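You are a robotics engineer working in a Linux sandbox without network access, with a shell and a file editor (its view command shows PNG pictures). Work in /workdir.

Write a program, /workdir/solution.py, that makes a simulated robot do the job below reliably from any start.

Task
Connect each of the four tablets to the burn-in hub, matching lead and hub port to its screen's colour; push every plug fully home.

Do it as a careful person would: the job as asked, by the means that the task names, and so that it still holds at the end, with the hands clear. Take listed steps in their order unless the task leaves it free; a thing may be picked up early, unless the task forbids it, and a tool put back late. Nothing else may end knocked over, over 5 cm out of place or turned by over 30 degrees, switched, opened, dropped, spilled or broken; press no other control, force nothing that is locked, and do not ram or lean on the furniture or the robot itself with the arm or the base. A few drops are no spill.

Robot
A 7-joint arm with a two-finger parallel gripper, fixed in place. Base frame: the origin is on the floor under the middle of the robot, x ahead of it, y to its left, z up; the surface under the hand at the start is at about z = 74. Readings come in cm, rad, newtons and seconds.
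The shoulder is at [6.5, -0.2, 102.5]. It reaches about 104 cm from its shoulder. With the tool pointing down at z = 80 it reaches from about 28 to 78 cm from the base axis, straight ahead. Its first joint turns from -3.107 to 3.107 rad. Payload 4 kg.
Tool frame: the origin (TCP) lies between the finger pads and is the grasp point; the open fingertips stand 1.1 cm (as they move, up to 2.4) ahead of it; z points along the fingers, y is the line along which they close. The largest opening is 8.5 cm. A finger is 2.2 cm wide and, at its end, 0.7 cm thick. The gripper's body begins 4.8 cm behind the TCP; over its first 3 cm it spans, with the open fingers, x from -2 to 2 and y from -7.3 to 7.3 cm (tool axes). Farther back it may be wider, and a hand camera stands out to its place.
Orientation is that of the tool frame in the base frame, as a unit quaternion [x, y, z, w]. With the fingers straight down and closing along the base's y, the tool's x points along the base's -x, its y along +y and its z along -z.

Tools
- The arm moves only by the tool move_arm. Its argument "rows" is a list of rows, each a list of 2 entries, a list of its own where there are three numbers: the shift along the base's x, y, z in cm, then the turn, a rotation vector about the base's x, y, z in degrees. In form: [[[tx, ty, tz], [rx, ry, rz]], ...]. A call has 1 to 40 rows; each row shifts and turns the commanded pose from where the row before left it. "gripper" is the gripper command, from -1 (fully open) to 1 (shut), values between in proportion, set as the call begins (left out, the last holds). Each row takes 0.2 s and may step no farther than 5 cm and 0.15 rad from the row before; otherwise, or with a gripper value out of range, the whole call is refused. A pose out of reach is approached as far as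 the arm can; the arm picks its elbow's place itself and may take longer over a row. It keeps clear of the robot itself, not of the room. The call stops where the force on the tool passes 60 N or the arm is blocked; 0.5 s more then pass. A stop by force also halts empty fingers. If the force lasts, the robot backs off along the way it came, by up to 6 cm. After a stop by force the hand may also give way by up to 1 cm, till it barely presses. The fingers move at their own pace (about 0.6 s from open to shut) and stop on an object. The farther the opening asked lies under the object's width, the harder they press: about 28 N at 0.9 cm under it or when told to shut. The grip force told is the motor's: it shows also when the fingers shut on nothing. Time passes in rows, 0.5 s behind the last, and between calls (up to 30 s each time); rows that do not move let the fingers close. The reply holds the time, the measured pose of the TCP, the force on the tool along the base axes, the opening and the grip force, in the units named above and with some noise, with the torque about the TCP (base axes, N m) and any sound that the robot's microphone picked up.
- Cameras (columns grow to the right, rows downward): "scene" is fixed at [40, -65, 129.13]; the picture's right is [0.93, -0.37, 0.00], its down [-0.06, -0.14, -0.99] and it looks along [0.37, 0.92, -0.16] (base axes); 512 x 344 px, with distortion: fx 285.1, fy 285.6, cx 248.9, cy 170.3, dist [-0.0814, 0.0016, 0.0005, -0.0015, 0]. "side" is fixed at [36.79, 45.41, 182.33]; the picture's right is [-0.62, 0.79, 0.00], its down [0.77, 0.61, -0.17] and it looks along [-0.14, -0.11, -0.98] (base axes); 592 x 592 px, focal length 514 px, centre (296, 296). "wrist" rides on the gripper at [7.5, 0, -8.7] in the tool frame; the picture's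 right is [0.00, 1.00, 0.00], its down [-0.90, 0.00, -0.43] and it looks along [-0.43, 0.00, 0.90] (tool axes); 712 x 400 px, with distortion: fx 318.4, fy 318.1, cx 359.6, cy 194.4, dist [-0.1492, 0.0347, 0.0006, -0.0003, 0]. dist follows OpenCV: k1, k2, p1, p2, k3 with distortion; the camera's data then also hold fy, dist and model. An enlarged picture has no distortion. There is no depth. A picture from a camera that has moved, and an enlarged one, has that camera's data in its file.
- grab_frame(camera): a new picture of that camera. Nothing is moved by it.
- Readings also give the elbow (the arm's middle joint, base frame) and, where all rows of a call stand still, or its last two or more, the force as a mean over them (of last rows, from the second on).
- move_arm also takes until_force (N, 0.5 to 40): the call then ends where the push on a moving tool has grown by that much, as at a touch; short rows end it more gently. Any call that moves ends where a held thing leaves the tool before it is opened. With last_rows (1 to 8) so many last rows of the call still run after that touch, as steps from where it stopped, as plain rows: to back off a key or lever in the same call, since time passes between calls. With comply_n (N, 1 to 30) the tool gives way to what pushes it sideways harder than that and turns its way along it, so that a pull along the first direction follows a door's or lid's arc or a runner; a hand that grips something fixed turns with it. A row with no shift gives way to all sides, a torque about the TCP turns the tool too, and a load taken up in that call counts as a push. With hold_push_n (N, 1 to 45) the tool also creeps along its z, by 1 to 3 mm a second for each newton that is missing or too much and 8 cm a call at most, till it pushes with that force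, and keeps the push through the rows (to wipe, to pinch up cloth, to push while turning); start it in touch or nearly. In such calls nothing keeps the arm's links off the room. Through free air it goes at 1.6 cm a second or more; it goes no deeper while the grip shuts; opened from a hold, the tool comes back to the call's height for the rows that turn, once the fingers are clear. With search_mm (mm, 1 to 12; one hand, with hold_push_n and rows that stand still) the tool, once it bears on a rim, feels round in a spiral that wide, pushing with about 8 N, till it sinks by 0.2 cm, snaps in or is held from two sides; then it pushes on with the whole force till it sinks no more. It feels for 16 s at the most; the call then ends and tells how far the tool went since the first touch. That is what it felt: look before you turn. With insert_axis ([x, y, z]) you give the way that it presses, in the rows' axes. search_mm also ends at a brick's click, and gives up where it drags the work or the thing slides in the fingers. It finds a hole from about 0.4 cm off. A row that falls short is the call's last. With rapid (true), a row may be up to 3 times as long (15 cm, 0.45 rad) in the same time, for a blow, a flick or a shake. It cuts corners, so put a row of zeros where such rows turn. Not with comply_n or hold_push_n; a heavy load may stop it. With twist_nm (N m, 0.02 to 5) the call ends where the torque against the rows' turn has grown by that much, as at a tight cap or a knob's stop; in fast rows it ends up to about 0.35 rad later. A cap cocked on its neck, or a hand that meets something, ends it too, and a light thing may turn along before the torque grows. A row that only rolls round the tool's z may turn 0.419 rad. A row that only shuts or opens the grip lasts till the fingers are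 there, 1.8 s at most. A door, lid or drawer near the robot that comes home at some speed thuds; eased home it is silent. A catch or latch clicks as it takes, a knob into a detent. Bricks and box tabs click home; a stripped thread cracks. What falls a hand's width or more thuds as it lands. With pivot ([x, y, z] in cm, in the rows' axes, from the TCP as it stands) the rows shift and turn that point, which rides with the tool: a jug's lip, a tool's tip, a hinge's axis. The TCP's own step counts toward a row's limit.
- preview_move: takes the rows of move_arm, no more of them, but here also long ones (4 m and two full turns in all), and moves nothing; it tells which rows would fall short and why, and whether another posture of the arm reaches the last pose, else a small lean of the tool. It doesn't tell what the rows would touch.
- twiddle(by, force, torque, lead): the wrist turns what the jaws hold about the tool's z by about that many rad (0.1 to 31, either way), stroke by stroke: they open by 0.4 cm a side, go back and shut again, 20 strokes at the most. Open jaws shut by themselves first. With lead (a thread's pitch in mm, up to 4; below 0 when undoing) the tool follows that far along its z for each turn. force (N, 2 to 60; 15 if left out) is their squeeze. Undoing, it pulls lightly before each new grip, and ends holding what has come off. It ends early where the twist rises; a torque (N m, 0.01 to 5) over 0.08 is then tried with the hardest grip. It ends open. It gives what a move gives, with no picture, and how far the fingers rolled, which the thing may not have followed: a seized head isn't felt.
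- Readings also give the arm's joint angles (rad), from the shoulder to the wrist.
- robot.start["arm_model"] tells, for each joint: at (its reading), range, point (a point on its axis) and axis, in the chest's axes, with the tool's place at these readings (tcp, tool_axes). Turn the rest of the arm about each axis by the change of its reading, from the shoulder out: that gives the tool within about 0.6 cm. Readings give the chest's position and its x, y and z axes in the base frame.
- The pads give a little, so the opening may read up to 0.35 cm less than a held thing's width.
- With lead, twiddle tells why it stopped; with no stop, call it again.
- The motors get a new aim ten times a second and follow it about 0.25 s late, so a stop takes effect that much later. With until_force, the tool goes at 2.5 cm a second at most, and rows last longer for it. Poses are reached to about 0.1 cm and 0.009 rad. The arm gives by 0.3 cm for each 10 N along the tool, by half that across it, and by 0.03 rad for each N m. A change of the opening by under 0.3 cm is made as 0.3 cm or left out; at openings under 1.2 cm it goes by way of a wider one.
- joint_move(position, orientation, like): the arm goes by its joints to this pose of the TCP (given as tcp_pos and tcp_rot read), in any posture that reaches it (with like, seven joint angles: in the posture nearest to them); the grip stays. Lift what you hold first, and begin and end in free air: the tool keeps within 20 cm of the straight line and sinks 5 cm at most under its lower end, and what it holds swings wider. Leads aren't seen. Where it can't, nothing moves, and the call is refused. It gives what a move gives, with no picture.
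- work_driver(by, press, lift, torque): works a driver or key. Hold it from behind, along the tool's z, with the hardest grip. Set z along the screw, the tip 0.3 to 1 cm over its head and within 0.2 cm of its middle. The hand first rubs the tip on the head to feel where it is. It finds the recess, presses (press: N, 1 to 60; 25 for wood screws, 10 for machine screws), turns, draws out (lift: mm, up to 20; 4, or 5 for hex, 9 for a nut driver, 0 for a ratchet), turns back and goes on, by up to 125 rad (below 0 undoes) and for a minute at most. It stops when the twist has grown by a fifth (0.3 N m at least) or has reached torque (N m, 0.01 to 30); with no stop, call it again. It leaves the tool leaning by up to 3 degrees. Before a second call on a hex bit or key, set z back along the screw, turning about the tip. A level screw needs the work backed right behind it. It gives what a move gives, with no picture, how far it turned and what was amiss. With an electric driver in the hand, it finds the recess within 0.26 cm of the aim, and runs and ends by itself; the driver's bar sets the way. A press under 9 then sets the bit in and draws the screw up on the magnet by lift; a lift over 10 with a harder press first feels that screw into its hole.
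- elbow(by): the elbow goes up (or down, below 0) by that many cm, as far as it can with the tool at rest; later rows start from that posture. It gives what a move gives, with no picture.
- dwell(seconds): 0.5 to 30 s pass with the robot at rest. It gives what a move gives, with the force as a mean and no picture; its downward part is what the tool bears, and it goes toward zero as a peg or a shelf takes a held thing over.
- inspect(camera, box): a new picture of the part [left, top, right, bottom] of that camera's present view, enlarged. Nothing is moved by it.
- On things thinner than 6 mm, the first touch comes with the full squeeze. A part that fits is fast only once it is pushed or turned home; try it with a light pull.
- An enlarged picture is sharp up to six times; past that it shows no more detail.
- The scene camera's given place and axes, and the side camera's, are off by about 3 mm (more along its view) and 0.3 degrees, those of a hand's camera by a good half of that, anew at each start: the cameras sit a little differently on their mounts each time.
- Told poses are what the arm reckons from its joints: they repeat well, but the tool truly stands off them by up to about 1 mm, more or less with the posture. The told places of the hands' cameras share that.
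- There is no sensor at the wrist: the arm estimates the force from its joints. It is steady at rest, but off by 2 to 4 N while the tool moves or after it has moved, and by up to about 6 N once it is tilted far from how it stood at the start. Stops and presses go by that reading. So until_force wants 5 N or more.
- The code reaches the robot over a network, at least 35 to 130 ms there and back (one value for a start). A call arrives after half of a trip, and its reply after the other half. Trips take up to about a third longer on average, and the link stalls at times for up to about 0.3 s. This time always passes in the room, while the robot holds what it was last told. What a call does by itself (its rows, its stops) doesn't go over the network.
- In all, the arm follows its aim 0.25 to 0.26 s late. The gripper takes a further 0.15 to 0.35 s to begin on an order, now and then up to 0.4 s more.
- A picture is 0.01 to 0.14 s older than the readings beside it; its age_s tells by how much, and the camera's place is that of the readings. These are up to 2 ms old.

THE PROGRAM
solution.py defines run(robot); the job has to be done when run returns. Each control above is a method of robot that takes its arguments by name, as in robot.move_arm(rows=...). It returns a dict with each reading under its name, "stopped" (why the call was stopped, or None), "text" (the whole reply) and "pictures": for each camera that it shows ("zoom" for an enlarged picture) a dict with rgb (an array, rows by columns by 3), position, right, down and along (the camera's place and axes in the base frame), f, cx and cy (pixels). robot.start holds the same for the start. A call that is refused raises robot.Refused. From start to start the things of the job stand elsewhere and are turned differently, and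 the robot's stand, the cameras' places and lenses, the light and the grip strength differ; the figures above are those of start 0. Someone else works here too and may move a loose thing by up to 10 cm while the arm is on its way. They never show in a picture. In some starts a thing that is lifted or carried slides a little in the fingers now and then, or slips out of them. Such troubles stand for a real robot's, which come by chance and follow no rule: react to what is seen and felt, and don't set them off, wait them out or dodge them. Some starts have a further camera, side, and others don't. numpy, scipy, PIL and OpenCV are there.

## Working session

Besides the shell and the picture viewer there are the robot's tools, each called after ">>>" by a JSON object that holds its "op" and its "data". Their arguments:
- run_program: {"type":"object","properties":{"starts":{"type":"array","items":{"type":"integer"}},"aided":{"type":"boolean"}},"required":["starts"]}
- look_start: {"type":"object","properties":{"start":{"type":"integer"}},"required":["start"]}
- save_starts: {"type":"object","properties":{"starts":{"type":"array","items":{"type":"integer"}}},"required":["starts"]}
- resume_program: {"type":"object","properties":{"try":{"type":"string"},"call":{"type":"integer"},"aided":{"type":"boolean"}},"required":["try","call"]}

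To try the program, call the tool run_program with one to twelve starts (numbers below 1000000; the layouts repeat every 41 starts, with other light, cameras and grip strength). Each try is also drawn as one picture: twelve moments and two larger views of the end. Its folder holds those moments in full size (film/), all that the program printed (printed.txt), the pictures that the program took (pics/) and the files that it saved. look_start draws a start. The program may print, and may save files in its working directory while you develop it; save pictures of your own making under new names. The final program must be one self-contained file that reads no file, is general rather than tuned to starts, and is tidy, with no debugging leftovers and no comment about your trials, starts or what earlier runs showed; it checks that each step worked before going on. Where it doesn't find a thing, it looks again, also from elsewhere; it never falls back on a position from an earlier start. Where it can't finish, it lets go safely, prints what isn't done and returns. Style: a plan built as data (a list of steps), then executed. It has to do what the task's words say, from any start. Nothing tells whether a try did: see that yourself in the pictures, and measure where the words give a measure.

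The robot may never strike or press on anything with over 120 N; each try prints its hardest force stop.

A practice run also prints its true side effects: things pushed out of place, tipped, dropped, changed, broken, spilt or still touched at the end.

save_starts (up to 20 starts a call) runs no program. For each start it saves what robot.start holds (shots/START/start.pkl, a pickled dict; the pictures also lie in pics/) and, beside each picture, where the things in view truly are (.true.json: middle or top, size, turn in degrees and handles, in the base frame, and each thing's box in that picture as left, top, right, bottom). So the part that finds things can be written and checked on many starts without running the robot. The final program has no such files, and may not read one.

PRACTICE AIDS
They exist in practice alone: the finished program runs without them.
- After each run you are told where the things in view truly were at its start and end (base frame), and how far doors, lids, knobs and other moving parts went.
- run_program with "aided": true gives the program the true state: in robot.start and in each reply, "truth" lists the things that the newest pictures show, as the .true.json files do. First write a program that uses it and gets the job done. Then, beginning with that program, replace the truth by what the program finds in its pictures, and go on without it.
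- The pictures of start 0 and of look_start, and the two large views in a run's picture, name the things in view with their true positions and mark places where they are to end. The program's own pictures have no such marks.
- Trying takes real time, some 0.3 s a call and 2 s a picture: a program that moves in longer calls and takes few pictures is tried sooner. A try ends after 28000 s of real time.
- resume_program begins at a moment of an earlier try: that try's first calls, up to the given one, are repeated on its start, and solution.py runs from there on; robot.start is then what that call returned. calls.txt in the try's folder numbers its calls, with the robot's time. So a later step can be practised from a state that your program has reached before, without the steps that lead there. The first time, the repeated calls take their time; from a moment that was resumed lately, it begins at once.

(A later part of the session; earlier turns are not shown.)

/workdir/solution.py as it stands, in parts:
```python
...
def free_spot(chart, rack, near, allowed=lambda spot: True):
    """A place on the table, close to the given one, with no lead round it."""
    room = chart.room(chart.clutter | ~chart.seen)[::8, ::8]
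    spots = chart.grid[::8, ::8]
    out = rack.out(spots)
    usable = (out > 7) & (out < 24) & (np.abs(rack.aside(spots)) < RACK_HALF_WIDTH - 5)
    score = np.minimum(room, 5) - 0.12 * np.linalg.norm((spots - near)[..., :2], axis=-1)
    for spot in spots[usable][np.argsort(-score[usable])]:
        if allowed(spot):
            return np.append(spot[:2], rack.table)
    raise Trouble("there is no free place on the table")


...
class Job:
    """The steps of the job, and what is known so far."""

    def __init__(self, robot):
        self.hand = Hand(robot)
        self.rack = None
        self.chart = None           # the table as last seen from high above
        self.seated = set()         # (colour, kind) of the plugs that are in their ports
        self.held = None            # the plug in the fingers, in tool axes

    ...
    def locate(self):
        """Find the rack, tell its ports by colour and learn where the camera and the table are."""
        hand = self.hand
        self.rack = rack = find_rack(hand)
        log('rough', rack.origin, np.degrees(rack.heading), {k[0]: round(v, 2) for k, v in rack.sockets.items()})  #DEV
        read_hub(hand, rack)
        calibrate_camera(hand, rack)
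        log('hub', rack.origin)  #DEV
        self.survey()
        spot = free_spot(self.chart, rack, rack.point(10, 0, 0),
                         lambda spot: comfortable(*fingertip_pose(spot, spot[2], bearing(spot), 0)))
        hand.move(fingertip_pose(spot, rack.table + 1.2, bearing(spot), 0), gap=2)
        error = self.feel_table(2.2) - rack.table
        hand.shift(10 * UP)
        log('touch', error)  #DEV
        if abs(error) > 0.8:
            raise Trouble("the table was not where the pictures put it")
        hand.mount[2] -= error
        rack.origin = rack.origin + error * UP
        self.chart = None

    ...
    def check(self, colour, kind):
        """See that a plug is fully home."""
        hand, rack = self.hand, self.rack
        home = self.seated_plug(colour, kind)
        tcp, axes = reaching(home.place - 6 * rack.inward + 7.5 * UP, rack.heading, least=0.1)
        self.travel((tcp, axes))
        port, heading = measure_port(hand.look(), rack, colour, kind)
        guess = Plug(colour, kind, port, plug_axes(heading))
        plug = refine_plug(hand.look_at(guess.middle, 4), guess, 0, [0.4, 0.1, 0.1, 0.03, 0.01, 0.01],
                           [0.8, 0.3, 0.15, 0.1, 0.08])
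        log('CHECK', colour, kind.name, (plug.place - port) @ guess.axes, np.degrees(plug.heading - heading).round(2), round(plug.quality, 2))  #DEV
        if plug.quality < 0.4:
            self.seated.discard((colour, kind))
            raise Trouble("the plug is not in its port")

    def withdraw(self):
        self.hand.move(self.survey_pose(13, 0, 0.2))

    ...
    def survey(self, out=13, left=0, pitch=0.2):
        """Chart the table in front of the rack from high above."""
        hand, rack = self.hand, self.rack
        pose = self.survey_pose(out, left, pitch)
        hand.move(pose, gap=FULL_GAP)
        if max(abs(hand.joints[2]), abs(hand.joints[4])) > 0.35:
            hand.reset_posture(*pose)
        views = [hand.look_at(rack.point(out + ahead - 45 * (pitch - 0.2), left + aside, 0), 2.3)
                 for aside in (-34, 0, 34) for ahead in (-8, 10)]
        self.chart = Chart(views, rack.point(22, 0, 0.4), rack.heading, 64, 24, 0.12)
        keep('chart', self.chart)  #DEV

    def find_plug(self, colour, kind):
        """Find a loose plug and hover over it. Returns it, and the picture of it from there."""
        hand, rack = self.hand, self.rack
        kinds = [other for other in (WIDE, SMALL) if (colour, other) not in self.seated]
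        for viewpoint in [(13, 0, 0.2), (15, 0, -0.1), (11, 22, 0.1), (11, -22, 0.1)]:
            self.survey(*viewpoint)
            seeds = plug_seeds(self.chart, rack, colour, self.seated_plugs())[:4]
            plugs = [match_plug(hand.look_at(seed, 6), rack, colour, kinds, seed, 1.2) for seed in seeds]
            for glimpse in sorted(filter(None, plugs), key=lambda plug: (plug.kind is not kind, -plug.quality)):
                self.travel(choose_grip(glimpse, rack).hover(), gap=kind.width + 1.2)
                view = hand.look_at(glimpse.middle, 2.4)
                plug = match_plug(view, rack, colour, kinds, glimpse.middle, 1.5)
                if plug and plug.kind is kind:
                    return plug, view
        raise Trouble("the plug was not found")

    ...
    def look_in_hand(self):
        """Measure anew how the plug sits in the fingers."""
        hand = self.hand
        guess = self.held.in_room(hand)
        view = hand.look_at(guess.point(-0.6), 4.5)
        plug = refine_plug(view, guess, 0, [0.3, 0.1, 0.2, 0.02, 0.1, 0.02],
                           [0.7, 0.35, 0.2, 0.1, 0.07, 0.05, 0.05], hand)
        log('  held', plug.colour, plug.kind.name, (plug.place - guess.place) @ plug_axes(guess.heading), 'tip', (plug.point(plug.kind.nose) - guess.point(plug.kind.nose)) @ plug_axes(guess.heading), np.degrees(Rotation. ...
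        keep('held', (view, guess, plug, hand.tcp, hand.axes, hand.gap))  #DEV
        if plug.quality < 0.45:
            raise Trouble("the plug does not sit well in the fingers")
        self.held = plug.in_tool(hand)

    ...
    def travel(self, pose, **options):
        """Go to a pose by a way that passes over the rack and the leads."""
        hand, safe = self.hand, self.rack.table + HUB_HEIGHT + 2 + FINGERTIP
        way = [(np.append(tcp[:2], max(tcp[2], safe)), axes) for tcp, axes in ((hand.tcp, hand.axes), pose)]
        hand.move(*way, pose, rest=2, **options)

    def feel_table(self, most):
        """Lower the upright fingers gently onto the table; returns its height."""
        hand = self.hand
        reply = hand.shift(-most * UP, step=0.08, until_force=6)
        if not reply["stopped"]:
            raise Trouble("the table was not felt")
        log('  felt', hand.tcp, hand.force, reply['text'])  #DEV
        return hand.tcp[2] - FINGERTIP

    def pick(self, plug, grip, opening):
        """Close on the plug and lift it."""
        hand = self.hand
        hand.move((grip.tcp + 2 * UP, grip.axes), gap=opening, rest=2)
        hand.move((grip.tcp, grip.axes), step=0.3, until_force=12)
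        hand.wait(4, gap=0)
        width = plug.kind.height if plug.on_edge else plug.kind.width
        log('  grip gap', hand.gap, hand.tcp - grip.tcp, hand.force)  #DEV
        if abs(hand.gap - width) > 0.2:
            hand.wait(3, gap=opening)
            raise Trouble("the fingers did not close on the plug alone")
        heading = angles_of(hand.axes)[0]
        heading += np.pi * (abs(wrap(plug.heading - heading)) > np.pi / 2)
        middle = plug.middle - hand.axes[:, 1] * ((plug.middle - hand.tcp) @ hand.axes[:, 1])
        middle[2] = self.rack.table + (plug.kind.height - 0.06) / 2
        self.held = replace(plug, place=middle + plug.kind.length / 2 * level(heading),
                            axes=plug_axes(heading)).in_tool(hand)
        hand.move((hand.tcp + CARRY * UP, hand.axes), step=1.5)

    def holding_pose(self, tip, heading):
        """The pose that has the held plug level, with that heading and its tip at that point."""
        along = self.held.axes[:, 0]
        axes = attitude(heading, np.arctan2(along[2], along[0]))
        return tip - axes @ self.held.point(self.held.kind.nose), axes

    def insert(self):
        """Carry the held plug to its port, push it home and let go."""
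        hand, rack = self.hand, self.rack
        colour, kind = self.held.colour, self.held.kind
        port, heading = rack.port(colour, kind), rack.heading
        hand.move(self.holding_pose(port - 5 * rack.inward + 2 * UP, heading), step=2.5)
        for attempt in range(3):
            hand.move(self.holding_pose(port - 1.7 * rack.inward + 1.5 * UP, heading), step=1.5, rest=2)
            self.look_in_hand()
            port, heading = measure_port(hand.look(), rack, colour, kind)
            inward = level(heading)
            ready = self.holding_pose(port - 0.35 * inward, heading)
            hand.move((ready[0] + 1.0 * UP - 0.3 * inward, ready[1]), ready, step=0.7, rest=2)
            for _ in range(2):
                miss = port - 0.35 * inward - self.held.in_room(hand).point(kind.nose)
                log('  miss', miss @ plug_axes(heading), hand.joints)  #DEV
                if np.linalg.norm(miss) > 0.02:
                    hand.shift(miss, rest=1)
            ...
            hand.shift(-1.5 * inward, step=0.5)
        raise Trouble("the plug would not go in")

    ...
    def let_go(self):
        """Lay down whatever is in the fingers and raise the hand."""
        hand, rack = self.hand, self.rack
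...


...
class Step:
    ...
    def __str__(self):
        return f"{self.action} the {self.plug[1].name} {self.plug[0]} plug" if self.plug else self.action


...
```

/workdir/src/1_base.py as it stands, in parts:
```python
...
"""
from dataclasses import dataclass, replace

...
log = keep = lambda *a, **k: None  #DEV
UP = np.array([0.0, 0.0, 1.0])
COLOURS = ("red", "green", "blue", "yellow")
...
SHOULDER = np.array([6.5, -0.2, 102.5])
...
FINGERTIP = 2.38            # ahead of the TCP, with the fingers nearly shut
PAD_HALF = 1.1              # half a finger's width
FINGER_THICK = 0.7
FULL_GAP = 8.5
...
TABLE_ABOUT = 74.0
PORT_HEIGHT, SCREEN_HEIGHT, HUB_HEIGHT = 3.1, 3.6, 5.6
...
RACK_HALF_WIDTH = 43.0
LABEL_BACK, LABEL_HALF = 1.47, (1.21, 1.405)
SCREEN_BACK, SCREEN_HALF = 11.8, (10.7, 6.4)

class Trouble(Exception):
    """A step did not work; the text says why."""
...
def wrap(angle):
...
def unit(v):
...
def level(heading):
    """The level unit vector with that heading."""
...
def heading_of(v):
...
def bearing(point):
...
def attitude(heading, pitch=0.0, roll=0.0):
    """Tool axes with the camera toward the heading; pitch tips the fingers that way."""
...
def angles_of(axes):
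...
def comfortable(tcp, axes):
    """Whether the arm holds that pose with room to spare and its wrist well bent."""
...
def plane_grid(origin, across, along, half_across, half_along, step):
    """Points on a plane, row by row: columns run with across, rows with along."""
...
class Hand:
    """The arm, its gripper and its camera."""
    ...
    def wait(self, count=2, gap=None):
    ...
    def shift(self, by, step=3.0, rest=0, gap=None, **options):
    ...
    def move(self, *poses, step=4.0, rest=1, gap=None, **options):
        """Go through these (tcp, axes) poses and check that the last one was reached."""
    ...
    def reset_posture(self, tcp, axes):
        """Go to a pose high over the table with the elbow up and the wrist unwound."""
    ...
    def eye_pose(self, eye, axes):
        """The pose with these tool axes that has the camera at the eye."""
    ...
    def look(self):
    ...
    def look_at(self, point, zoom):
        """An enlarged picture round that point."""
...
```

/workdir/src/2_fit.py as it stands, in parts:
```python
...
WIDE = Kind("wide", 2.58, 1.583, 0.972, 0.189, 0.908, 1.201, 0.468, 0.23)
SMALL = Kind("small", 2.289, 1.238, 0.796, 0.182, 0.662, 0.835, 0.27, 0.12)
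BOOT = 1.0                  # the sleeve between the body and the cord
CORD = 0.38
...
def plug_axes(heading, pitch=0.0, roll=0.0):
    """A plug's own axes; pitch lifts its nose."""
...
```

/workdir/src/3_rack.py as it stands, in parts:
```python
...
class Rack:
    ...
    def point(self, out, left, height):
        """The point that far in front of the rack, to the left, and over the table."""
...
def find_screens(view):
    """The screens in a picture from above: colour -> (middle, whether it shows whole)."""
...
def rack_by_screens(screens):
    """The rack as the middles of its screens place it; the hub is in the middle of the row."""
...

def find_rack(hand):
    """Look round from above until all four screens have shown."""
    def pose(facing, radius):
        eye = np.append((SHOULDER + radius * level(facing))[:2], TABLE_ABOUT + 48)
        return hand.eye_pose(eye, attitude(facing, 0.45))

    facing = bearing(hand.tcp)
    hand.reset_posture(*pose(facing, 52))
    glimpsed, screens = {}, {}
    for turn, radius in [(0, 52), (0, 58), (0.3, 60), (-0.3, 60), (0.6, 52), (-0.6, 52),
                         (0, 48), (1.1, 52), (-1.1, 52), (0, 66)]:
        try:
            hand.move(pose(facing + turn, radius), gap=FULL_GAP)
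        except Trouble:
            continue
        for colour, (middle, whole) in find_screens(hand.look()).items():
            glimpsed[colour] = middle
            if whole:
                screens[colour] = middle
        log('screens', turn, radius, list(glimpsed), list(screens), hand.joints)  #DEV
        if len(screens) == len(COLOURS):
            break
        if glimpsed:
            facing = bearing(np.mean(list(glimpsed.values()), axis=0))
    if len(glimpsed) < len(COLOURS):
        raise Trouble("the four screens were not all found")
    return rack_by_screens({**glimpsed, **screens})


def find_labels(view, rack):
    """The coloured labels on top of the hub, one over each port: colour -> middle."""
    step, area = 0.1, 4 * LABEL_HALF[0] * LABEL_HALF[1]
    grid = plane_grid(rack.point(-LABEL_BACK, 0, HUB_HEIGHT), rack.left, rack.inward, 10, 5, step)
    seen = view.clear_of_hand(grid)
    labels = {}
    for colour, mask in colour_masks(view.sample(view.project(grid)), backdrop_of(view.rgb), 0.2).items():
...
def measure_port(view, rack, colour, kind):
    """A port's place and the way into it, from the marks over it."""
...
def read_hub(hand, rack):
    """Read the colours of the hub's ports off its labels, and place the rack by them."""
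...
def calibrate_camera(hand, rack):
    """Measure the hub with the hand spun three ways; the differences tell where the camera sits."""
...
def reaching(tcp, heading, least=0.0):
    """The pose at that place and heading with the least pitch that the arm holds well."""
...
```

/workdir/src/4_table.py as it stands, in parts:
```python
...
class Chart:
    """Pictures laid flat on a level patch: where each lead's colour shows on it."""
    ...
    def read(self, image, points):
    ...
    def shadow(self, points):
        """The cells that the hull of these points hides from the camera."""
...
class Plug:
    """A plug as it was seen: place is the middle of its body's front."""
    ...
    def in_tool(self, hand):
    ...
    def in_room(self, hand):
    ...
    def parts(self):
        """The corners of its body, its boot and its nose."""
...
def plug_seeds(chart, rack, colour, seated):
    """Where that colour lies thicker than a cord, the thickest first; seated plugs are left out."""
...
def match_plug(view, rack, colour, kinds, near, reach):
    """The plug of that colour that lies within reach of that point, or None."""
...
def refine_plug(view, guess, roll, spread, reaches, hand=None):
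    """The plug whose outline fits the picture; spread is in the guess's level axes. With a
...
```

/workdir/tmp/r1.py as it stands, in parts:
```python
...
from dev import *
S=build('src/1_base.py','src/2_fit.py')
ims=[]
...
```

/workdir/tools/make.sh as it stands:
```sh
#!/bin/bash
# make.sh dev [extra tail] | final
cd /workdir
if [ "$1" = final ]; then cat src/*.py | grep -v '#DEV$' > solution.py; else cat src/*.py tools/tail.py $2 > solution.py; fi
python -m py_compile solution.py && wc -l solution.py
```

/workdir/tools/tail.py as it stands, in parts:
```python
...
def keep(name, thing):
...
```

View /workdir/tmp/a.png

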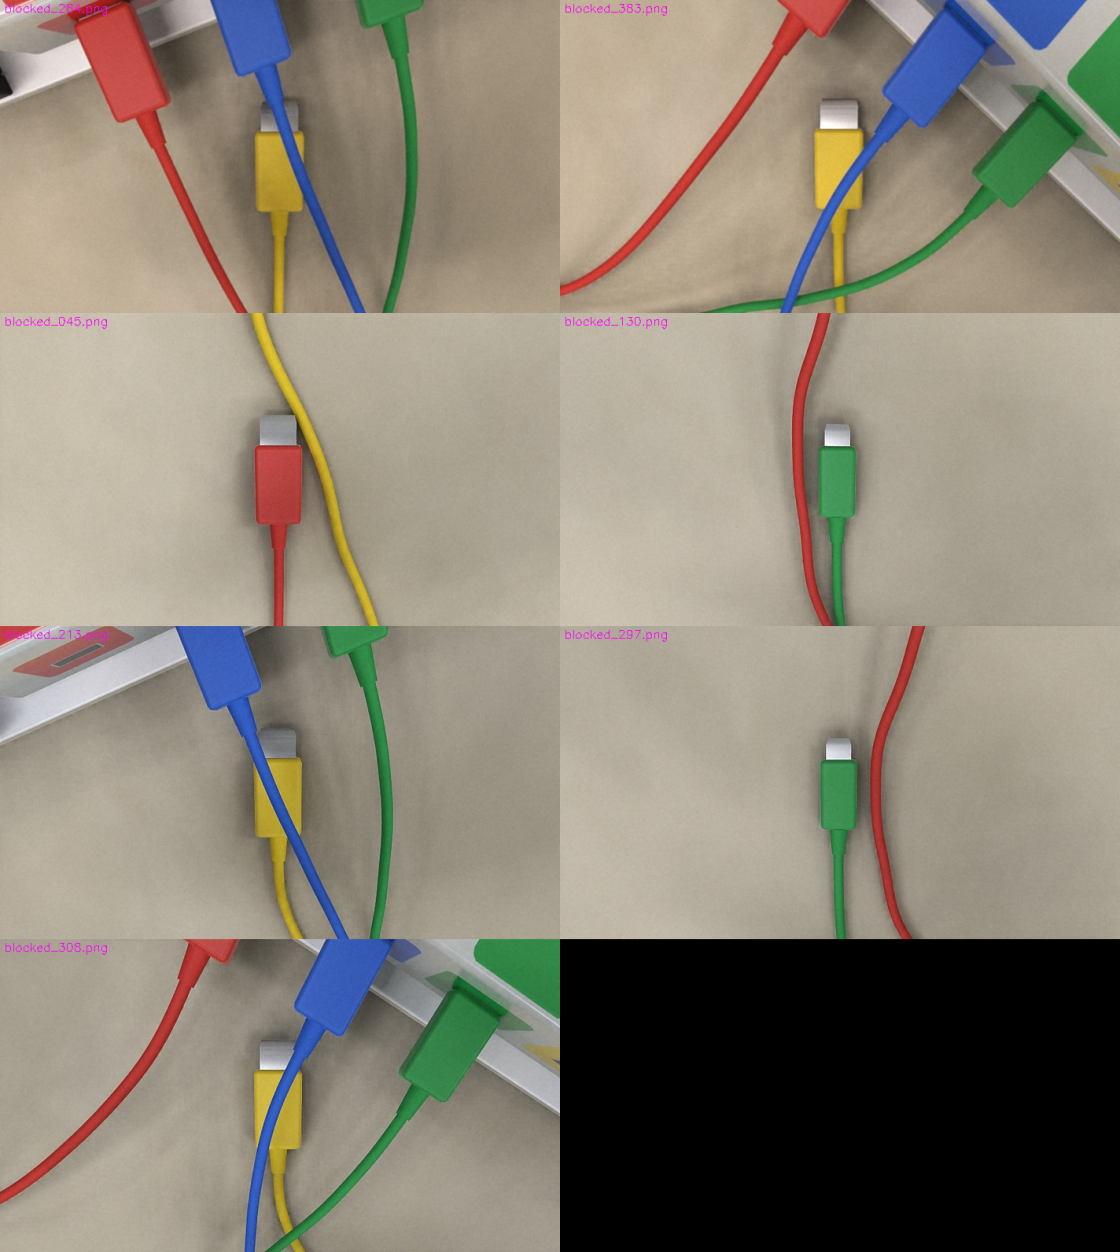

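View /workdir/tmp/b.png

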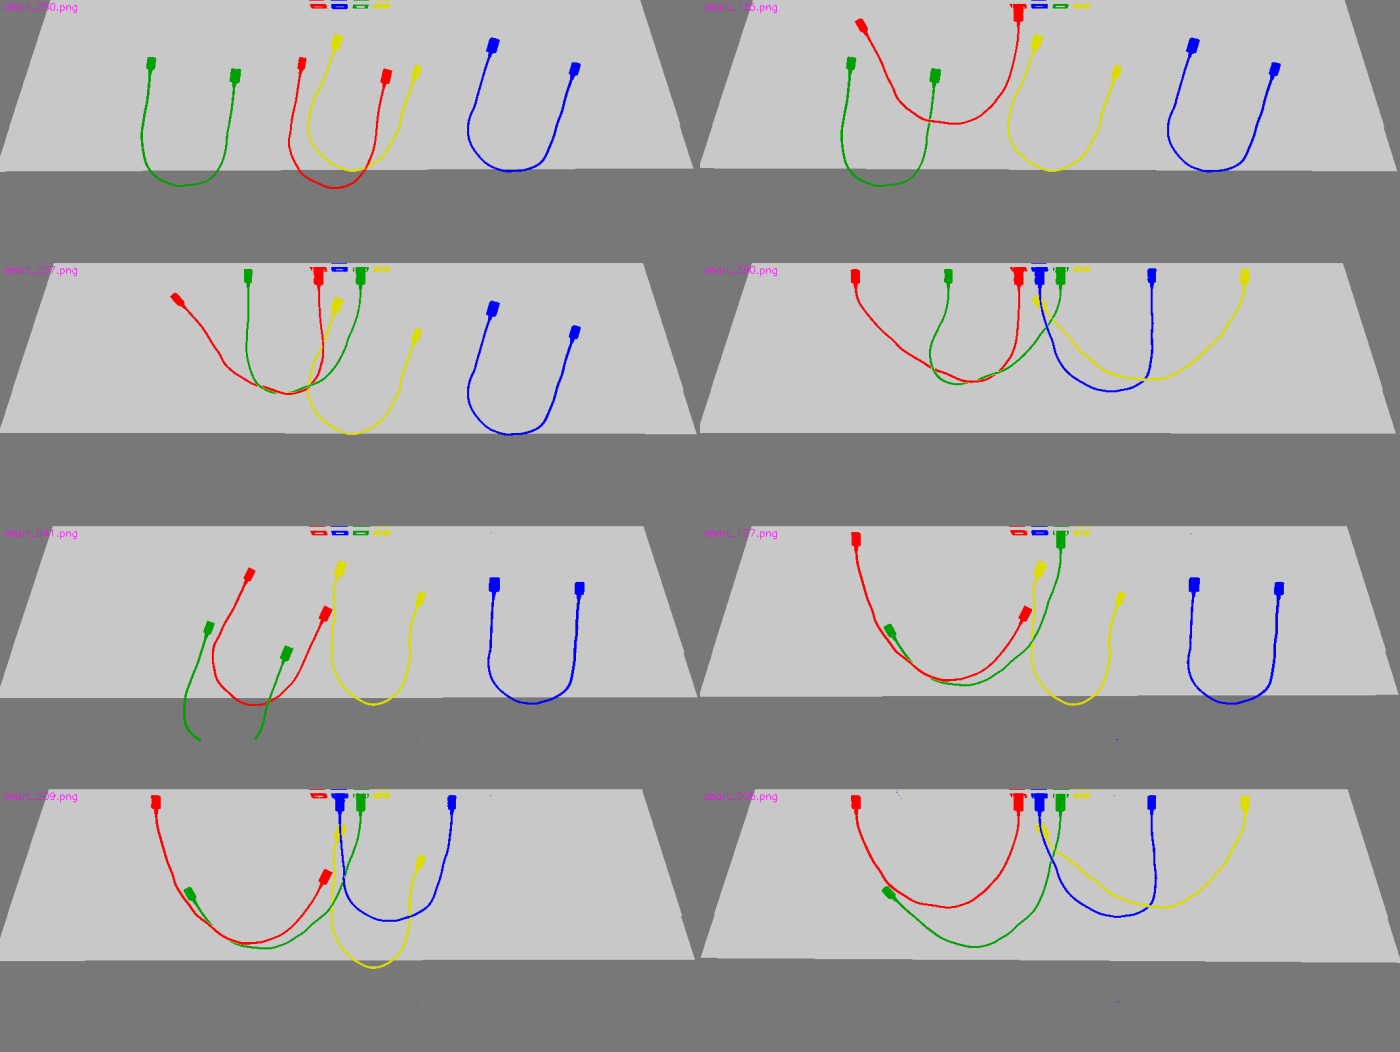

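```bash
cd /workdir && python - <<'E'
s=open('src/1_base.py').read()
s=s.replace("SCREEN_BACK, SCREEN_HALF = 11.8, (10.7, 6.4)","SCREEN_BACK, SCREEN_HALF = 11.8, (11.0, 6.5)")
open('src/1_base.py','w').write(s)
s=open('src/3_rack.py').read()
a=s.index('def find_rack'); b=s.index('def find_labels')
s=s[:a]+'''def find_rack(hand):
    """Look round from above until all four screens have shown, and then from square in front."""
    def pose(facing, radius):
        eye = np.append((SHOULDER + radius * level(facing))[:2], TABLE_ABOUT + 50)
        return hand.eye_pose(eye, attitude(facing, 0.55))

    facing = bearing(hand.tcp)
    hand.reset_posture(*pose(facing, 50))
    glimpsed, whole, rack = {}, {}, None
    for turn, radius in [(0, 50), (0, 54), (0.3, 58), (-0.3, 58), (0.6, 50), (-0.6, 50),
                         (0, 46), (1.1, 50), (-1.1, 50), (0, 64)]:
        try:
            if rack is None:
                hand.move(pose(facing + turn, radius), gap=FULL_GAP)
            else:
                hand.move(hand.eye_pose(rack.point(6, 20 * turn, radius), attitude(rack.heading, 0.55)))
        except Trouble:
            continue
        for colour, (middle, shows_whole) in find_screens(hand.look()).items():
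            glimpsed[colour] = middle
            if shows_whole:
                whole[colour] = middle
        log('screens', turn, radius, list(glimpsed), list(whole), hand.joints)  #DEV
        if len(glimpsed) == len(COLOURS):
            rack = rack_by_screens({**glimpsed, **whole})
        elif glimpsed:
            facing = bearing(np.mean(list(glimpsed.values()), axis=0))
        if len(whole) == len(COLOURS):
            break
    if rack is None:
        raise Trouble("the four screens were not all found")
    return rack


'''+s[b:]
open('src/3_rack.py','w').write(s)
E
cat > src/5_grip.py <<'E'


# ---------------------------------------------------------------- choosing where to take hold

LOW, HIGH = 0.15, 0.46      # the fingertips over the table: in a full grip, and clear of a cord
CARRY = 4.6                 # how far a plug is lifted to be carried
PINCH_OPENING = 1.5
LEAD_REACH = 38.0           # how far apart a lead's ends may be taken, with slack to spare
PITCHES = (0, 0.1, 0.2, 0.3, 0.4, 0.5, 0.6, 0.7)


@dataclass(frozen=True)
class Grip:
    """A pose in which to close the fingers. Only a direct one can put a plug into its port."""
    tcp: np.ndarray
    axes: np.ndarray
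    direct: bool = False

    @classmethod
    def at(cls, spot, height, heading, pitch, direct=False):
        """The grip with the fingertips over that spot and their lowest edge at that height."""
        axes = attitude(heading, pitch)
        tip = np.append(spot[:2], height + PAD_HALF * abs(np.sin(pitch)))
        return cls(tip - FINGERTIP * axes[:, 2], axes, direct)

    def raised(self, by=0.0):
        return self.tcp + by * UP, self.axes

    def hover(self):
        """The pose from which to look at what is to be gripped."""
        heading, pitch, _ = angles_of(self.axes)
        back = 4.5 * np.clip(1 - pitch / 0.4, 0, 1)
        return self.tcp - 8.5 * self.axes[:, 2] - back * level(heading), self.axes

    @property
    def reached(self):
        return comfortable(*self.raised()) and comfortable(*self.hover())


def any_grip(spot, height, heading, turns):
    """A grip at that spot that the arm reaches, turned and pitched as little as can be; or None."""
    grips = (Grip.at(spot, height, heading + turn, pitch)
             for turn in turns for pitch in PITCHES + (-0.1, -0.2, -0.3))
    return next((grip for grip in grips if grip.reached), None)


def body_grip(plug, height):
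    """A grip round the middle of a plug, only to lay it elsewhere."""
    grip = any_grip(plug.middle, height, plug.heading,
                    (0, np.pi, 0.25, -0.25, np.pi + 0.25, np.pi - 0.25, 0.5, -0.5))
    if grip is None:
        raise Trouble("the plug is out of reach")
    return grip


def choose_grip(plug, rack):
    """The most upright grip that reaches both the plug and its port; else any that reaches it."""
    port = rack.port(plug.colour, plug.kind)
    for pitch in () if plug.on_edge else PITCHES:
        back = grip_setback(pitch)
        grip = Grip.at(plug.point(-back), rack.table + LOW, plug.heading, pitch, direct=True)
        if grip.reached and comfortable(*Grip.at(port - back * rack.inward, port[2], rack.heading, pitch).raised()):
            return grip
    return body_grip(plug, rack.table + LOW)


def grip_setback(pitch):
    """How far behind the front of a plug's body the fingertips go, so that it can go fully home."""
    return 0.5 - 0.4 * np.sin(pitch) + PAD_HALF * np.cos(pitch)


class Surroundings:
    """What is in the fingers' way on a chart."""

    def __init__(self, chart, rack, seated):
        self.chart, self.rack, self.seated = chart, rack, seated

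    def obstacles(self, own, cords):
        """The cells of other plugs, out to their noses, and if asked of all cords but for own."""
        others = self.chart.clutter & ~own
        others = cv2.morphologyEx(others.astype(np.uint8), cv2.MORPH_OPEN, np.ones((2, 2))) > 0
        plugs = np.any([self.chart.room(~(mask & others)) > 0.45 for mask in self.chart.masks.values()], axis=0)
        return (self.chart.room(plugs) < 1.3) | (others & cords)

    def has_room(self, grip, opening, taken):
        """Whether the fingers can come down to that grip at that opening, and close."""
        ahead, aside = plug_axes(angles_of(grip.axes)[0]).T[:2]
        tips, pads, knuckles = (
            plane_grid(grip.tcp + (FINGERTIP - up) * grip.axes[:, 2], aside, ahead, opening / 2 + thick, half, 0.1)
            for up, thick, half in ((0, FINGER_THICK + 0.1, PAD_HALF + 0.2), (3, 1.4, 1.5), (5, 2.8, 1.5)))
        for plug in self.seated:
            along, across, _ = np.moveaxis((pads - plug.place) @ plug.axes, -1, 0)
            if ((along > -plug.kind.length - BOOT) & (np.abs(across) < plug.kind.width / 2)).any():
                return False
        return (self.chart.read(taken, tips).max() < 0.5 and self.rack.out(tips).min() > 1.2
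                and self.rack.out(knuckles).min() > 0.3)

    def covered(self, plug):
        """Whether another lead lies across the plug's body or nose."""
        body, _, nose = plug.parts()
        inner = self.chart.room(~(self.chart.shadow(body) | self.chart.shadow(nose))) > 0.12
        return (inner & self.chart.clutter & ~self.chart.masks[plug.colour]).sum() * self.chart.step ** 2 > 0.06

    def opening(self, plug, grip, cords=True):
        """The opening with which the fingers can come down on either side of the plug, or None."""
        chart = self.chart
        body, boot, _ = plug.parts()
        outline = chart.shadow(body) | chart.shadow(np.vstack([boot, boot - plug.axes[:, 0]]))
        taken = self.obstacles((chart.room(outline) < 0.3) & chart.masks[plug.colour], cords)
        across = np.ptp(body @ grip.axes[:, 1]) + 0.1
        return next((gap for gap in (across + 1.2, across + 0.7) if self.has_room(grip, gap, taken)), None)

    def pinch(self, plug, near):
        """A grip on a clear stretch of the plug's cord, as close to that point as can be; or None."""
        chart, tail = self.chart, plug.point(-plug.kind.length)
        cord = chart.grid[chart.masks[plug.colour]]
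        cord = cord[(self.rack.out(cord) > 3) & (np.linalg.norm(cord - plug.middle, axis=1) > plug.kind.length / 2 + 0.3)]
        spots = np.unique(np.round(cord / 0.4) * 0.4, axis=0)
        spots = spots[(np.linalg.norm(spots - tail, axis=1) > 1.6) & (self.rack.out(spots) < 29)]
        for spot in spots[np.argsort(np.linalg.norm(spots - near, axis=1))][:400]:
            stretch = cord[np.linalg.norm(cord - spot, axis=1) < 1.3]
            middle = stretch.mean(0)
            spreads, directions = np.linalg.eigh(np.cov((stretch - middle)[:, :2].T, bias=True))
            if spreads[0] > 0.19 ** 2 or spreads[1] < 0.6 ** 2:
                continue
            along = np.append(directions[:, 1], 0)
            along *= np.sign(along @ (plug.middle - middle))
            grip = any_grip(middle, self.rack.table + 0.05, heading_of(along), (0, np.pi))
            strand = np.abs((chart.grid - middle) @ np.cross(UP, along)) < 0.5
            own = chart.masks[plug.colour] & (strand | (chart.room(chart.shadow(plug.parts()[0])) < 0.3))
            if grip and self.has_room(grip, PINCH_OPENING, self.obstacles(own, True)):
                return grip
        return None


def free_spots(chart, rack, near):
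    """Places on the table with no lead round them, the roomiest and nearest first."""
    room = chart.room(chart.clutter | ~chart.seen)[::8, ::8]
    spots = chart.grid[::8, ::8] * [1, 1, 0] + rack.table * UP
    out = rack.out(spots)
    usable = (out > 7) & (out < 24) & (np.abs(rack.aside(spots)) < RACK_HALF_WIDTH - 5)
    score = np.minimum(room, 5) - 0.12 * np.linalg.norm((spots - near)[..., :2], axis=-1)
    return spots[usable][np.argsort(-score[usable])]


def choose_pull(chart, rack, plug, grip, anchor):
    """Where to draw a pinched cord so that its plug, trailing it, comes to lie in the clear.
    anchor is the port that the lead's other end is in, or None."""
    others = np.any([mask for colour, mask in chart.masks.items() if colour != plug.colour], axis=0)
    room = chart.room(others)
    start = grip.tcp + FINGERTIP * grip.axes[:, 2]
    start[2] = plug.middle[2]
    trail = np.linalg.norm(start - plug.middle)
    away, (heading, pitch, _) = heading_of(start - plug.middle), angles_of(grip.axes)
    options = []
    for turn in np.arange(-4, 5) * 0.3:
        trailer = plug.middle
        for length in np.arange(1, 17):
            end = start + length * level(away + turn)
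            trailer = end + trail * unit(trailer - end)
            swing = wrap(heading_of(end - trailer) - away)
            goal = Grip.at(end, rack.table + 0.3, heading + swing, pitch)
            slack = anchor is None or np.linalg.norm(end - anchor) < max(LEAD_REACH - 1.5 * trail,
                                                                         np.linalg.norm(start - anchor))
            if (length >= 4 and slack and 4 < rack.out(end) < 30 and 6 < rack.out(trailer) < 25
                    and comfortable(*goal.raised())):
                options.append((min(chart.read(room, trailer)[0], 4) - 0.08 * length - 0.4 * abs(turn), goal))
    if not options:
        raise Trouble("there is no way to draw the plug clear")
    return max(options, key=lambda option: option[0])[1]
E
cat > src/6_job.py <<'E'


# ---------------------------------------------------------------- the job

class Job:
    """The steps of the job, and what is known so far."""

    def __init__(self, robot):
        self.hand = Hand(robot)
        self.rack = None
        self.chart = None           # the table as last seen from high above
        self.seated = set()         # (colour, kind) of the plugs that are in their ports
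        self.crowded = Counter()    # how often each plug was found with no room round it
        self.held = None            # the plug in the fingers, in tool axes

    # ---- steps

    def locate(self):
        """Find the rack, tell its ports by colour and learn where the camera and the table are."""
        hand = self.hand
        self.rack = rack = find_rack(hand)
        log('rough', rack.origin, np.degrees(rack.heading), {k[0]: round(float(v), 2) for k, v in rack.sockets.items()})  #DEV
        read_hub(hand, rack)
        calibrate_camera(hand, rack)
        self.survey()
        grips = (Grip.at(spot, rack.table, bearing(spot), 0) for spot in free_spots(self.chart, rack, rack.origin))
        grip = next((grip for grip in grips if grip.reached), None)
        if grip is None:
            raise Trouble("there is no free place on the table")
        hand.move(grip.raised(1.2), gap=2)
        error = self.feel_table(2.2) - rack.table
        hand.shift(10 * UP)
        log('touch', error)  #DEV
        if abs(error) > 0.8:
            raise Trouble("the table was not where the pictures put it")
        hand.mount[2] -= error
        rack.origin = rack.origin + error * UP

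    def connect(self, colour, kind):
        """Take a plug from the table, laying it clear first if need be, and push it home."""
        for _ in range(5):
            plug, around = self.find_plug(colour, kind)
            grip = choose_grip(plug, self.rack)
            covered = around.covered(plug)
            opening = None if covered else around.opening(plug, grip)
            log('plug', plug.middle, 'out', round(self.rack.out(plug.middle), 1), 'left', round(self.rack.aside(plug.middle), 1), 'head', round(np.degrees(wrap(plug.heading - self.rack.heading))), 'edge', plug.on_edge, 'pitch', angles_of(grip.axes)[1].round(2), 'direct', grip.direct, 'covered', covered, opening and round(opening, 1))  #DEV
            if opening is None:
                self.crowded[colour, kind] += 1
                if not covered and self.crowded[colour, kind] % 2:
                    grip = body_grip(plug, self.rack.table + HIGH)
                    opening = around.opening(plug, grip, cords=False)
                    log('HIGH', opening)  #DEV
            if opening is None:
                self.draw_clear(plug)
                continue
            self.pick(plug, grip, opening)
            if grip.direct:
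                self.insert()
                return self.check(colour, kind)
            self.lay_down()
        raise Trouble("the plug could not be laid clear for a grip")

    def check(self, colour, kind):
        """See that a plug is fully home."""
        hand, rack = self.hand, self.rack
        self.travel(reaching(rack.port(colour, kind) - 6 * rack.inward + 7.5 * UP, rack.heading, least=0.1))
        port, heading = measure_port(hand.look(), rack, colour, kind)
        guess = Plug(colour, kind, port, plug_axes(heading))
        plug = refine_plug(hand.look_at(guess.middle, 4), guess, 0, [0.4, 0.1, 0.1, 0.03, 0.01, 0.01],
                           [0.8, 0.3, 0.15, 0.1, 0.08])
        log('CHECK', colour, kind.name, (plug.place - port) @ guess.axes, np.degrees(plug.heading - heading).round(2), round(plug.quality, 2))  #DEV
        if plug.quality < 0.4:
            self.seated.discard((colour, kind))
            raise Trouble("the plug is not in its port")

    def withdraw(self):
        self.survey()

    # ---- looking

    def seated_plugs(self):
        return [Plug(*key, self.rack.port(*key), plug_axes(self.rack.heading)) for key in self.seated]

    def anchor(self, plug):
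        """The port that the other end of that plug's lead is in, or None."""
        other = plug.colour, WIDE if plug.kind is SMALL else SMALL
        return self.rack.port(*other) if other in self.seated else None

    def survey(self, out=13, left=0, pitch=0.2):
        """Chart the table in front of the rack from high above."""
        hand, rack = self.hand, self.rack
        pose = hand.eye_pose(rack.point(out, left, 46), attitude(rack.heading, pitch))
        hand.move(pose, gap=FULL_GAP)
        if max(abs(hand.joints[2]), abs(hand.joints[4])) > 0.35:
            hand.reset_posture(*pose)
        views = [hand.look_at(rack.point(out + ahead - 45 * (pitch - 0.2), left + aside, 0), 2.3)
                 for aside in (-34, 0, 34) for ahead in (-8, 10)]
        self.chart = Chart(views, rack.point(22, 0, 0.3), rack.heading, 64, 24, 0.12)
        keep('chart', self.chart)  #DEV

    def glimpse_plugs(self, colour):
        """The loose plugs of that colour, as they show from where the table was charted."""
        kinds = [kind for kind in KINDS if (colour, kind) not in self.seated]
        plugs = [match_plug(self.hand.look_at(seed, 6), self.rack, colour, kinds, seed, 1.2)
                 for seed in plug_seeds(self.chart, self.rack, colour, self.seated_plugs())[:4]]
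        return sorted(filter(None, plugs), key=lambda plug: -plug.quality)

    def surroundings(self, view, point):
        chart = Chart([view], np.append(point[:2], self.rack.table + 0.25), 0, 6, 6, 0.05)
        return Surroundings(chart, self.rack, self.seated_plugs())

    def find_plug(self, colour, kind):
        """Find a loose plug and hover over it. Returns it and its surroundings."""
        hand, rack = self.hand, self.rack
        kinds = [other for other in KINDS if (colour, other) not in self.seated]
        for viewpoint in [(13, 0, 0.2), (15, 0, -0.1), (11, 22, 0.1), (11, -22, 0.1)]:
            self.survey(*viewpoint)
            for glimpse in sorted(self.glimpse_plugs(colour), key=lambda plug: plug.kind is not kind):
                self.travel(choose_grip(glimpse, rack).hover(), gap=kind.width + 1.2)
                view = hand.look_at(glimpse.middle, 2.4)
                keep('hover', view)  #DEV
                plug = match_plug(view, rack, colour, kinds, glimpse.middle, 1.5)
                if plug and plug.kind is kind:
                    return plug, self.surroundings(view, plug.middle)
        raise Trouble("the plug was not found")

    def look_in_hand(self):
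        """Measure anew how the plug sits in the fingers."""
        hand = self.hand
        guess = self.held.in_room(hand)
        view = hand.look_at(guess.point(-0.6), 4.5)
        plug = refine_plug(view, guess, 0, [0.3, 0.1, 0.2, 0.02, 0.1, 0.02],
                           [0.7, 0.35, 0.2, 0.1, 0.07, 0.05, 0.05], hand)
        log('  held', plug.colour, plug.kind.name, (plug.place - guess.place) @ plug_axes(guess.heading), 'tip', (plug.point(plug.kind.nose) - guess.point(plug.kind.nose)) @ plug_axes(guess.heading), np.degrees(Rotation.from_matrix(guess.axes.T @ plug.axes).as_rotvec()), round(plug.quality, 2))  #DEV
        keep('held', (view, guess, plug, hand.tcp, hand.axes, hand.gap))  #DEV
        if plug.quality < 0.45:
            raise Trouble("the plug does not sit well in the fingers")
        self.held = plug.in_tool(hand)

    # ---- handling

    def travel(self, pose, **options):
        """Go to a pose by a way that passes over the rack and the leads."""
        hand, safe = self.hand, self.rack.table + HUB_HEIGHT + 2 + FINGERTIP
        way = [(np.append(tcp[:2], max(tcp[2], safe)), axes) for tcp, axes in ((hand.tcp, hand.axes), pose)]
        hand.move(*way, pose, rest=2, **options)

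    def feel_table(self, most):
        """Lower the fingers gently onto the table; returns the height of their lowest edge."""
        hand = self.hand
        if not hand.shift(-most * UP, step=0.08, until_force=6)["stopped"]:
            raise Trouble("the table was not felt")
        return hand.tcp[2] + FINGERTIP * hand.axes[2, 2] - PAD_HALF * abs(hand.axes[2, 0])

    def pick(self, plug, grip, opening):
        """Close on the plug and lift it."""
        hand, kind = self.hand, plug.kind
        hand.move(grip.raised(2), gap=opening, rest=2)
        hand.move(grip.raised(), step=0.3, until_force=12)
        hand.wait(4, gap=0)
        width, height = (kind.height, kind.width) if plug.on_edge else (kind.width, kind.height)
        log('  grip gap', hand.gap, hand.tcp - grip.tcp, hand.force)  #DEV
        if abs(hand.gap - width) > 0.2:
            hand.wait(3, gap=opening)
            raise Trouble("the fingers did not close on the plug alone")
        heading = angles_of(hand.axes)[0]
        heading += np.pi * (abs(wrap(plug.heading - heading)) > np.pi / 2)
        middle = plug.middle - hand.axes[:, 1] * ((plug.middle - hand.tcp) @ hand.axes[:, 1])
        middle[2] = self.rack.table + (height - 0.06) / 2
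        self.held = replace(plug, place=middle + kind.length / 2 * level(heading),
                            axes=plug_axes(heading, 0, np.pi / 2 * plug.on_edge)).in_tool(hand)
        hand.move((hand.tcp + CARRY * UP, hand.axes), step=1.5)

    def lay_down(self):
        """Lay the held plug on a free place, pointing at the rack as nearly as the arm can."""
        hand, rack = self.hand, self.rack
        plug, anchor = self.held.in_room(hand), self.anchor(self.held)
        heading, pitch, _ = angles_of(hand.axes)
        tips = hand.tcp[2] + FINGERTIP * hand.axes[2, 2] - PAD_HALF * abs(hand.axes[2, 0])
        lowest = min(corners[:, 2].min() for corners in plug.parts())
        height = rack.table + max(tips - lowest + 0.1, LOW)
        grips = (Grip.at(spot, height, heading + rack.heading - plug.heading + turn, pitch)
                 for turn in (0, 0.8, -0.8, 1.6, -1.6) for spot in free_spots(self.chart, rack, hand.tcp)[:150]
                 if anchor is None or np.linalg.norm(spot - anchor) < LEAD_REACH)
        grip = next((grip for grip in grips if grip.reached), None)
        if grip is None:
            raise Trouble("there is no free place for the plug")
        log('LAY', rack.out(grip.tcp).round(1), rack.aside(grip.tcp).round(1), height - rack.table)  #DEV
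        hand.move((np.append(hand.tcp[:2], max(hand.tcp[2], grip.tcp[2] + CARRY)), hand.axes),
                  grip.raised(CARRY), grip.raised(1.5), step=2.5)
        hand.shift(-1.5 * UP, step=0.3, until_force=8)
        self.release()

    def release(self):
        """Open the fingers a little and raise them."""
        self.hand.wait(3, gap=self.hand.gap + 1.1)
        self.held = None
        self.hand.shift(5 * UP, step=1.5)

    def draw_clear(self, plug):
        """Pinch a plug's cord and draw the plug out from among the other leads."""
        hand, rack = self.hand, self.rack
        grip = Surroundings(self.chart, rack, self.seated_plugs()).pinch(plug, plug.point(-plug.kind.length - 2))
        if grip is not None:
            spot = grip.tcp + FINGERTIP * grip.axes[:, 2]
            self.travel(grip.hover(), gap=PINCH_OPENING)
            view = hand.look_at(spot, 2.4)
            keep('pinch', view)  #DEV
            grip = self.surroundings(view, spot).pinch(plug, spot)
        if grip is None:
            raise Trouble("there is no clear stretch of its cord to pinch")
        goal = choose_pull(self.chart, rack, plug, grip, self.anchor(plug))
        log('DRAW from', (grip.tcp - plug.middle) @ plug_axes(plug.heading), 'by', (goal.tcp - grip.tcp) @ plug_axes(plug.heading))  #DEV
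        hand.move(grip.raised(2), grip.raised(0.7), step=1.5)
        felt = self.feel_table(1.2)
        if felt > rack.table + 0.25:
            raise Trouble("the fingers came down on something")
        hand.shift(0.08 * UP)
        hand.wait(5, gap=0)
        log('  pinch gap', hand.gap, felt - rack.table)  #DEV
        keep('pinched', hand.look())  #DEV
        if hand.gap > 0.08:
            hand.move(grip.raised(1.2), goal.raised(1.0), goal.raised(), step=0.8)
            keep('drawn', hand.look())  #DEV
        self.release()

    def holding_pose(self, tip, heading):
        """The pose that has the held plug level, with that heading and its tip at that point."""
        along = self.held.axes[:, 0]
        axes = attitude(heading, np.arctan2(along[2], along[0]))
        return tip - axes @ self.held.point(self.held.kind.nose), axes

    def insert(self):
        """Carry the held plug to its port, push it home and let go."""
        hand, rack = self.hand, self.rack
        colour, kind = self.held.colour, self.held.kind
        port, heading = rack.port(colour, kind), rack.heading
        hand.move(self.holding_pose(port - 5 * rack.inward + 2 * UP, heading), step=2.5)
        for aside, up in [(0, 0), (0, 0), (0, -0.15), (0, 0.15), (0.12, 0), (-0.12, 0)]:
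            hand.move(self.holding_pose(port - 1.7 * rack.inward + 1.5 * UP, heading), step=1.5, rest=2)
            self.look_in_hand()
            port, heading = measure_port(hand.look(), rack, colour, kind)
            inward = level(heading)
            aim = port + aside * rack.left + up * UP
            hand.move(self.holding_pose(aim - 0.9 * inward + UP, heading),
                      self.holding_pose(aim - 0.75 * inward, heading), step=0.7)
            if self.push(aim, inward):
                self.seated.add((colour, kind))
                return self.release()
            hand.shift(-1.5 * inward, step=0.5)
        raise Trouble("the plug would not go in")

    def push(self, port, inward):
        """Push the plug in step by step, steering till it has entered, and then ease off.
        Returns whether it went home."""
        hand, kind = self.hand, self.held.kind

        def progress():
            offset = self.held.in_room(hand).point(kind.nose) - port
            return offset @ inward, offset - (offset @ inward) * inward

        (depth, miss), resting, home = progress(), hand.force, False
        asked = depth
        while asked < 3.5:
            reply = hand.shift(0.2 * inward - (0.5 * miss if depth < 0 else 0))
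            asked += 0.2
            (depth, miss), push = progress(), (resting - hand.force) @ inward
            log('  push', round(asked, 2), round(depth, 3), (hand.force - resting) @ plug_axes(heading_of(inward)), (miss @ plug_axes(heading_of(inward)))[1:], 'SNAP' * ('snap' in reply['text']))  #DEV
            on_rim = depth < 0.12 and asked - depth > 0.45
            if home or on_rim or reply["stopped"] or push > 45 or np.linalg.norm(miss) > 0.4:
                break
            home = "snap" in reply["text"]
        hand.shift((depth - asked + 0.05) * inward, step=0.3)
        return home or (abs(depth - kind.nose) < 0.15 and np.linalg.norm(miss) < 0.25)

    def let_go(self):
        """Lay down whatever is in the fingers and raise the hand."""
        hand = self.hand
        if self.held is not None and hand.gap > 0.3:
            self.lay_down()
        self.release()


# ---------------------------------------------------------------- the plan

@dataclass(frozen=True)
class Step:
    """One step of the plan: a method of Job, and the colour and kind of the plug it is for."""
    action: str
    plug: tuple = ()

    def __str__(self):
        return f"{self.action} the {self.plug[1].name} {self.plug[0]} plug" if self.plug else self.action


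def build_plan(job):
    """The plugs nearest the hub go first, before cords come to hang over them; but a wide plug
    goes ahead of its small one where that would drag it along."""
    rack, rank = job.rack, {}
    job.survey()
    for colour in COLOURS:
        seen = {plug.kind: plug.middle for plug in reversed(job.glimpse_plugs(colour))}
        for kind in KINDS:
            rank[colour, kind] = np.linalg.norm(seen[kind] - rack.origin) if kind in seen else np.inf
        if WIDE in seen and np.linalg.norm(seen[WIDE] - rack.port(colour, SMALL)) > LEAD_REACH:
            rank[colour, WIDE] = min(rank[colour, WIDE], rank[colour, SMALL] - 0.01)
    plugs = sorted(rank, key=rank.get)
    log('plan', [(c, k.name, round(float(rank[c, k]))) for c, k in plugs])  #DEV
    return [*(Step("connect", plug) for plug in plugs), Step("withdraw")]


def run(robot):
    job = Job(robot)
    job.locate()
    queue, tries = build_plan(job), Counter()
    while queue:
        step = queue.pop(0)
        tries[step] += 1
        log('==', step, tries[step])  #DEV
        try:
            getattr(job, step.action)(*step.plug)
        except Trouble as trouble:
            log('TROUBLE', trouble)  #DEV
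            print(step, trouble)
            job.let_go()
            if tries[step] < 3:
                queue.insert(len(queue) - 1, step)
    print(len(job.seated), "seated")
E
sed -i 's/^from dataclasses import dataclass, replace/from collections import Counter\nfrom dataclasses import dataclass, replace/' src/1_base.py
sed -i 's/^BOOT = 1.0 /KINDS = (WIDE, SMALL)\nBOOT = 1.0 /' src/2_fit.py
tools/make.sh dev
```

```text
1318 solution.py
```

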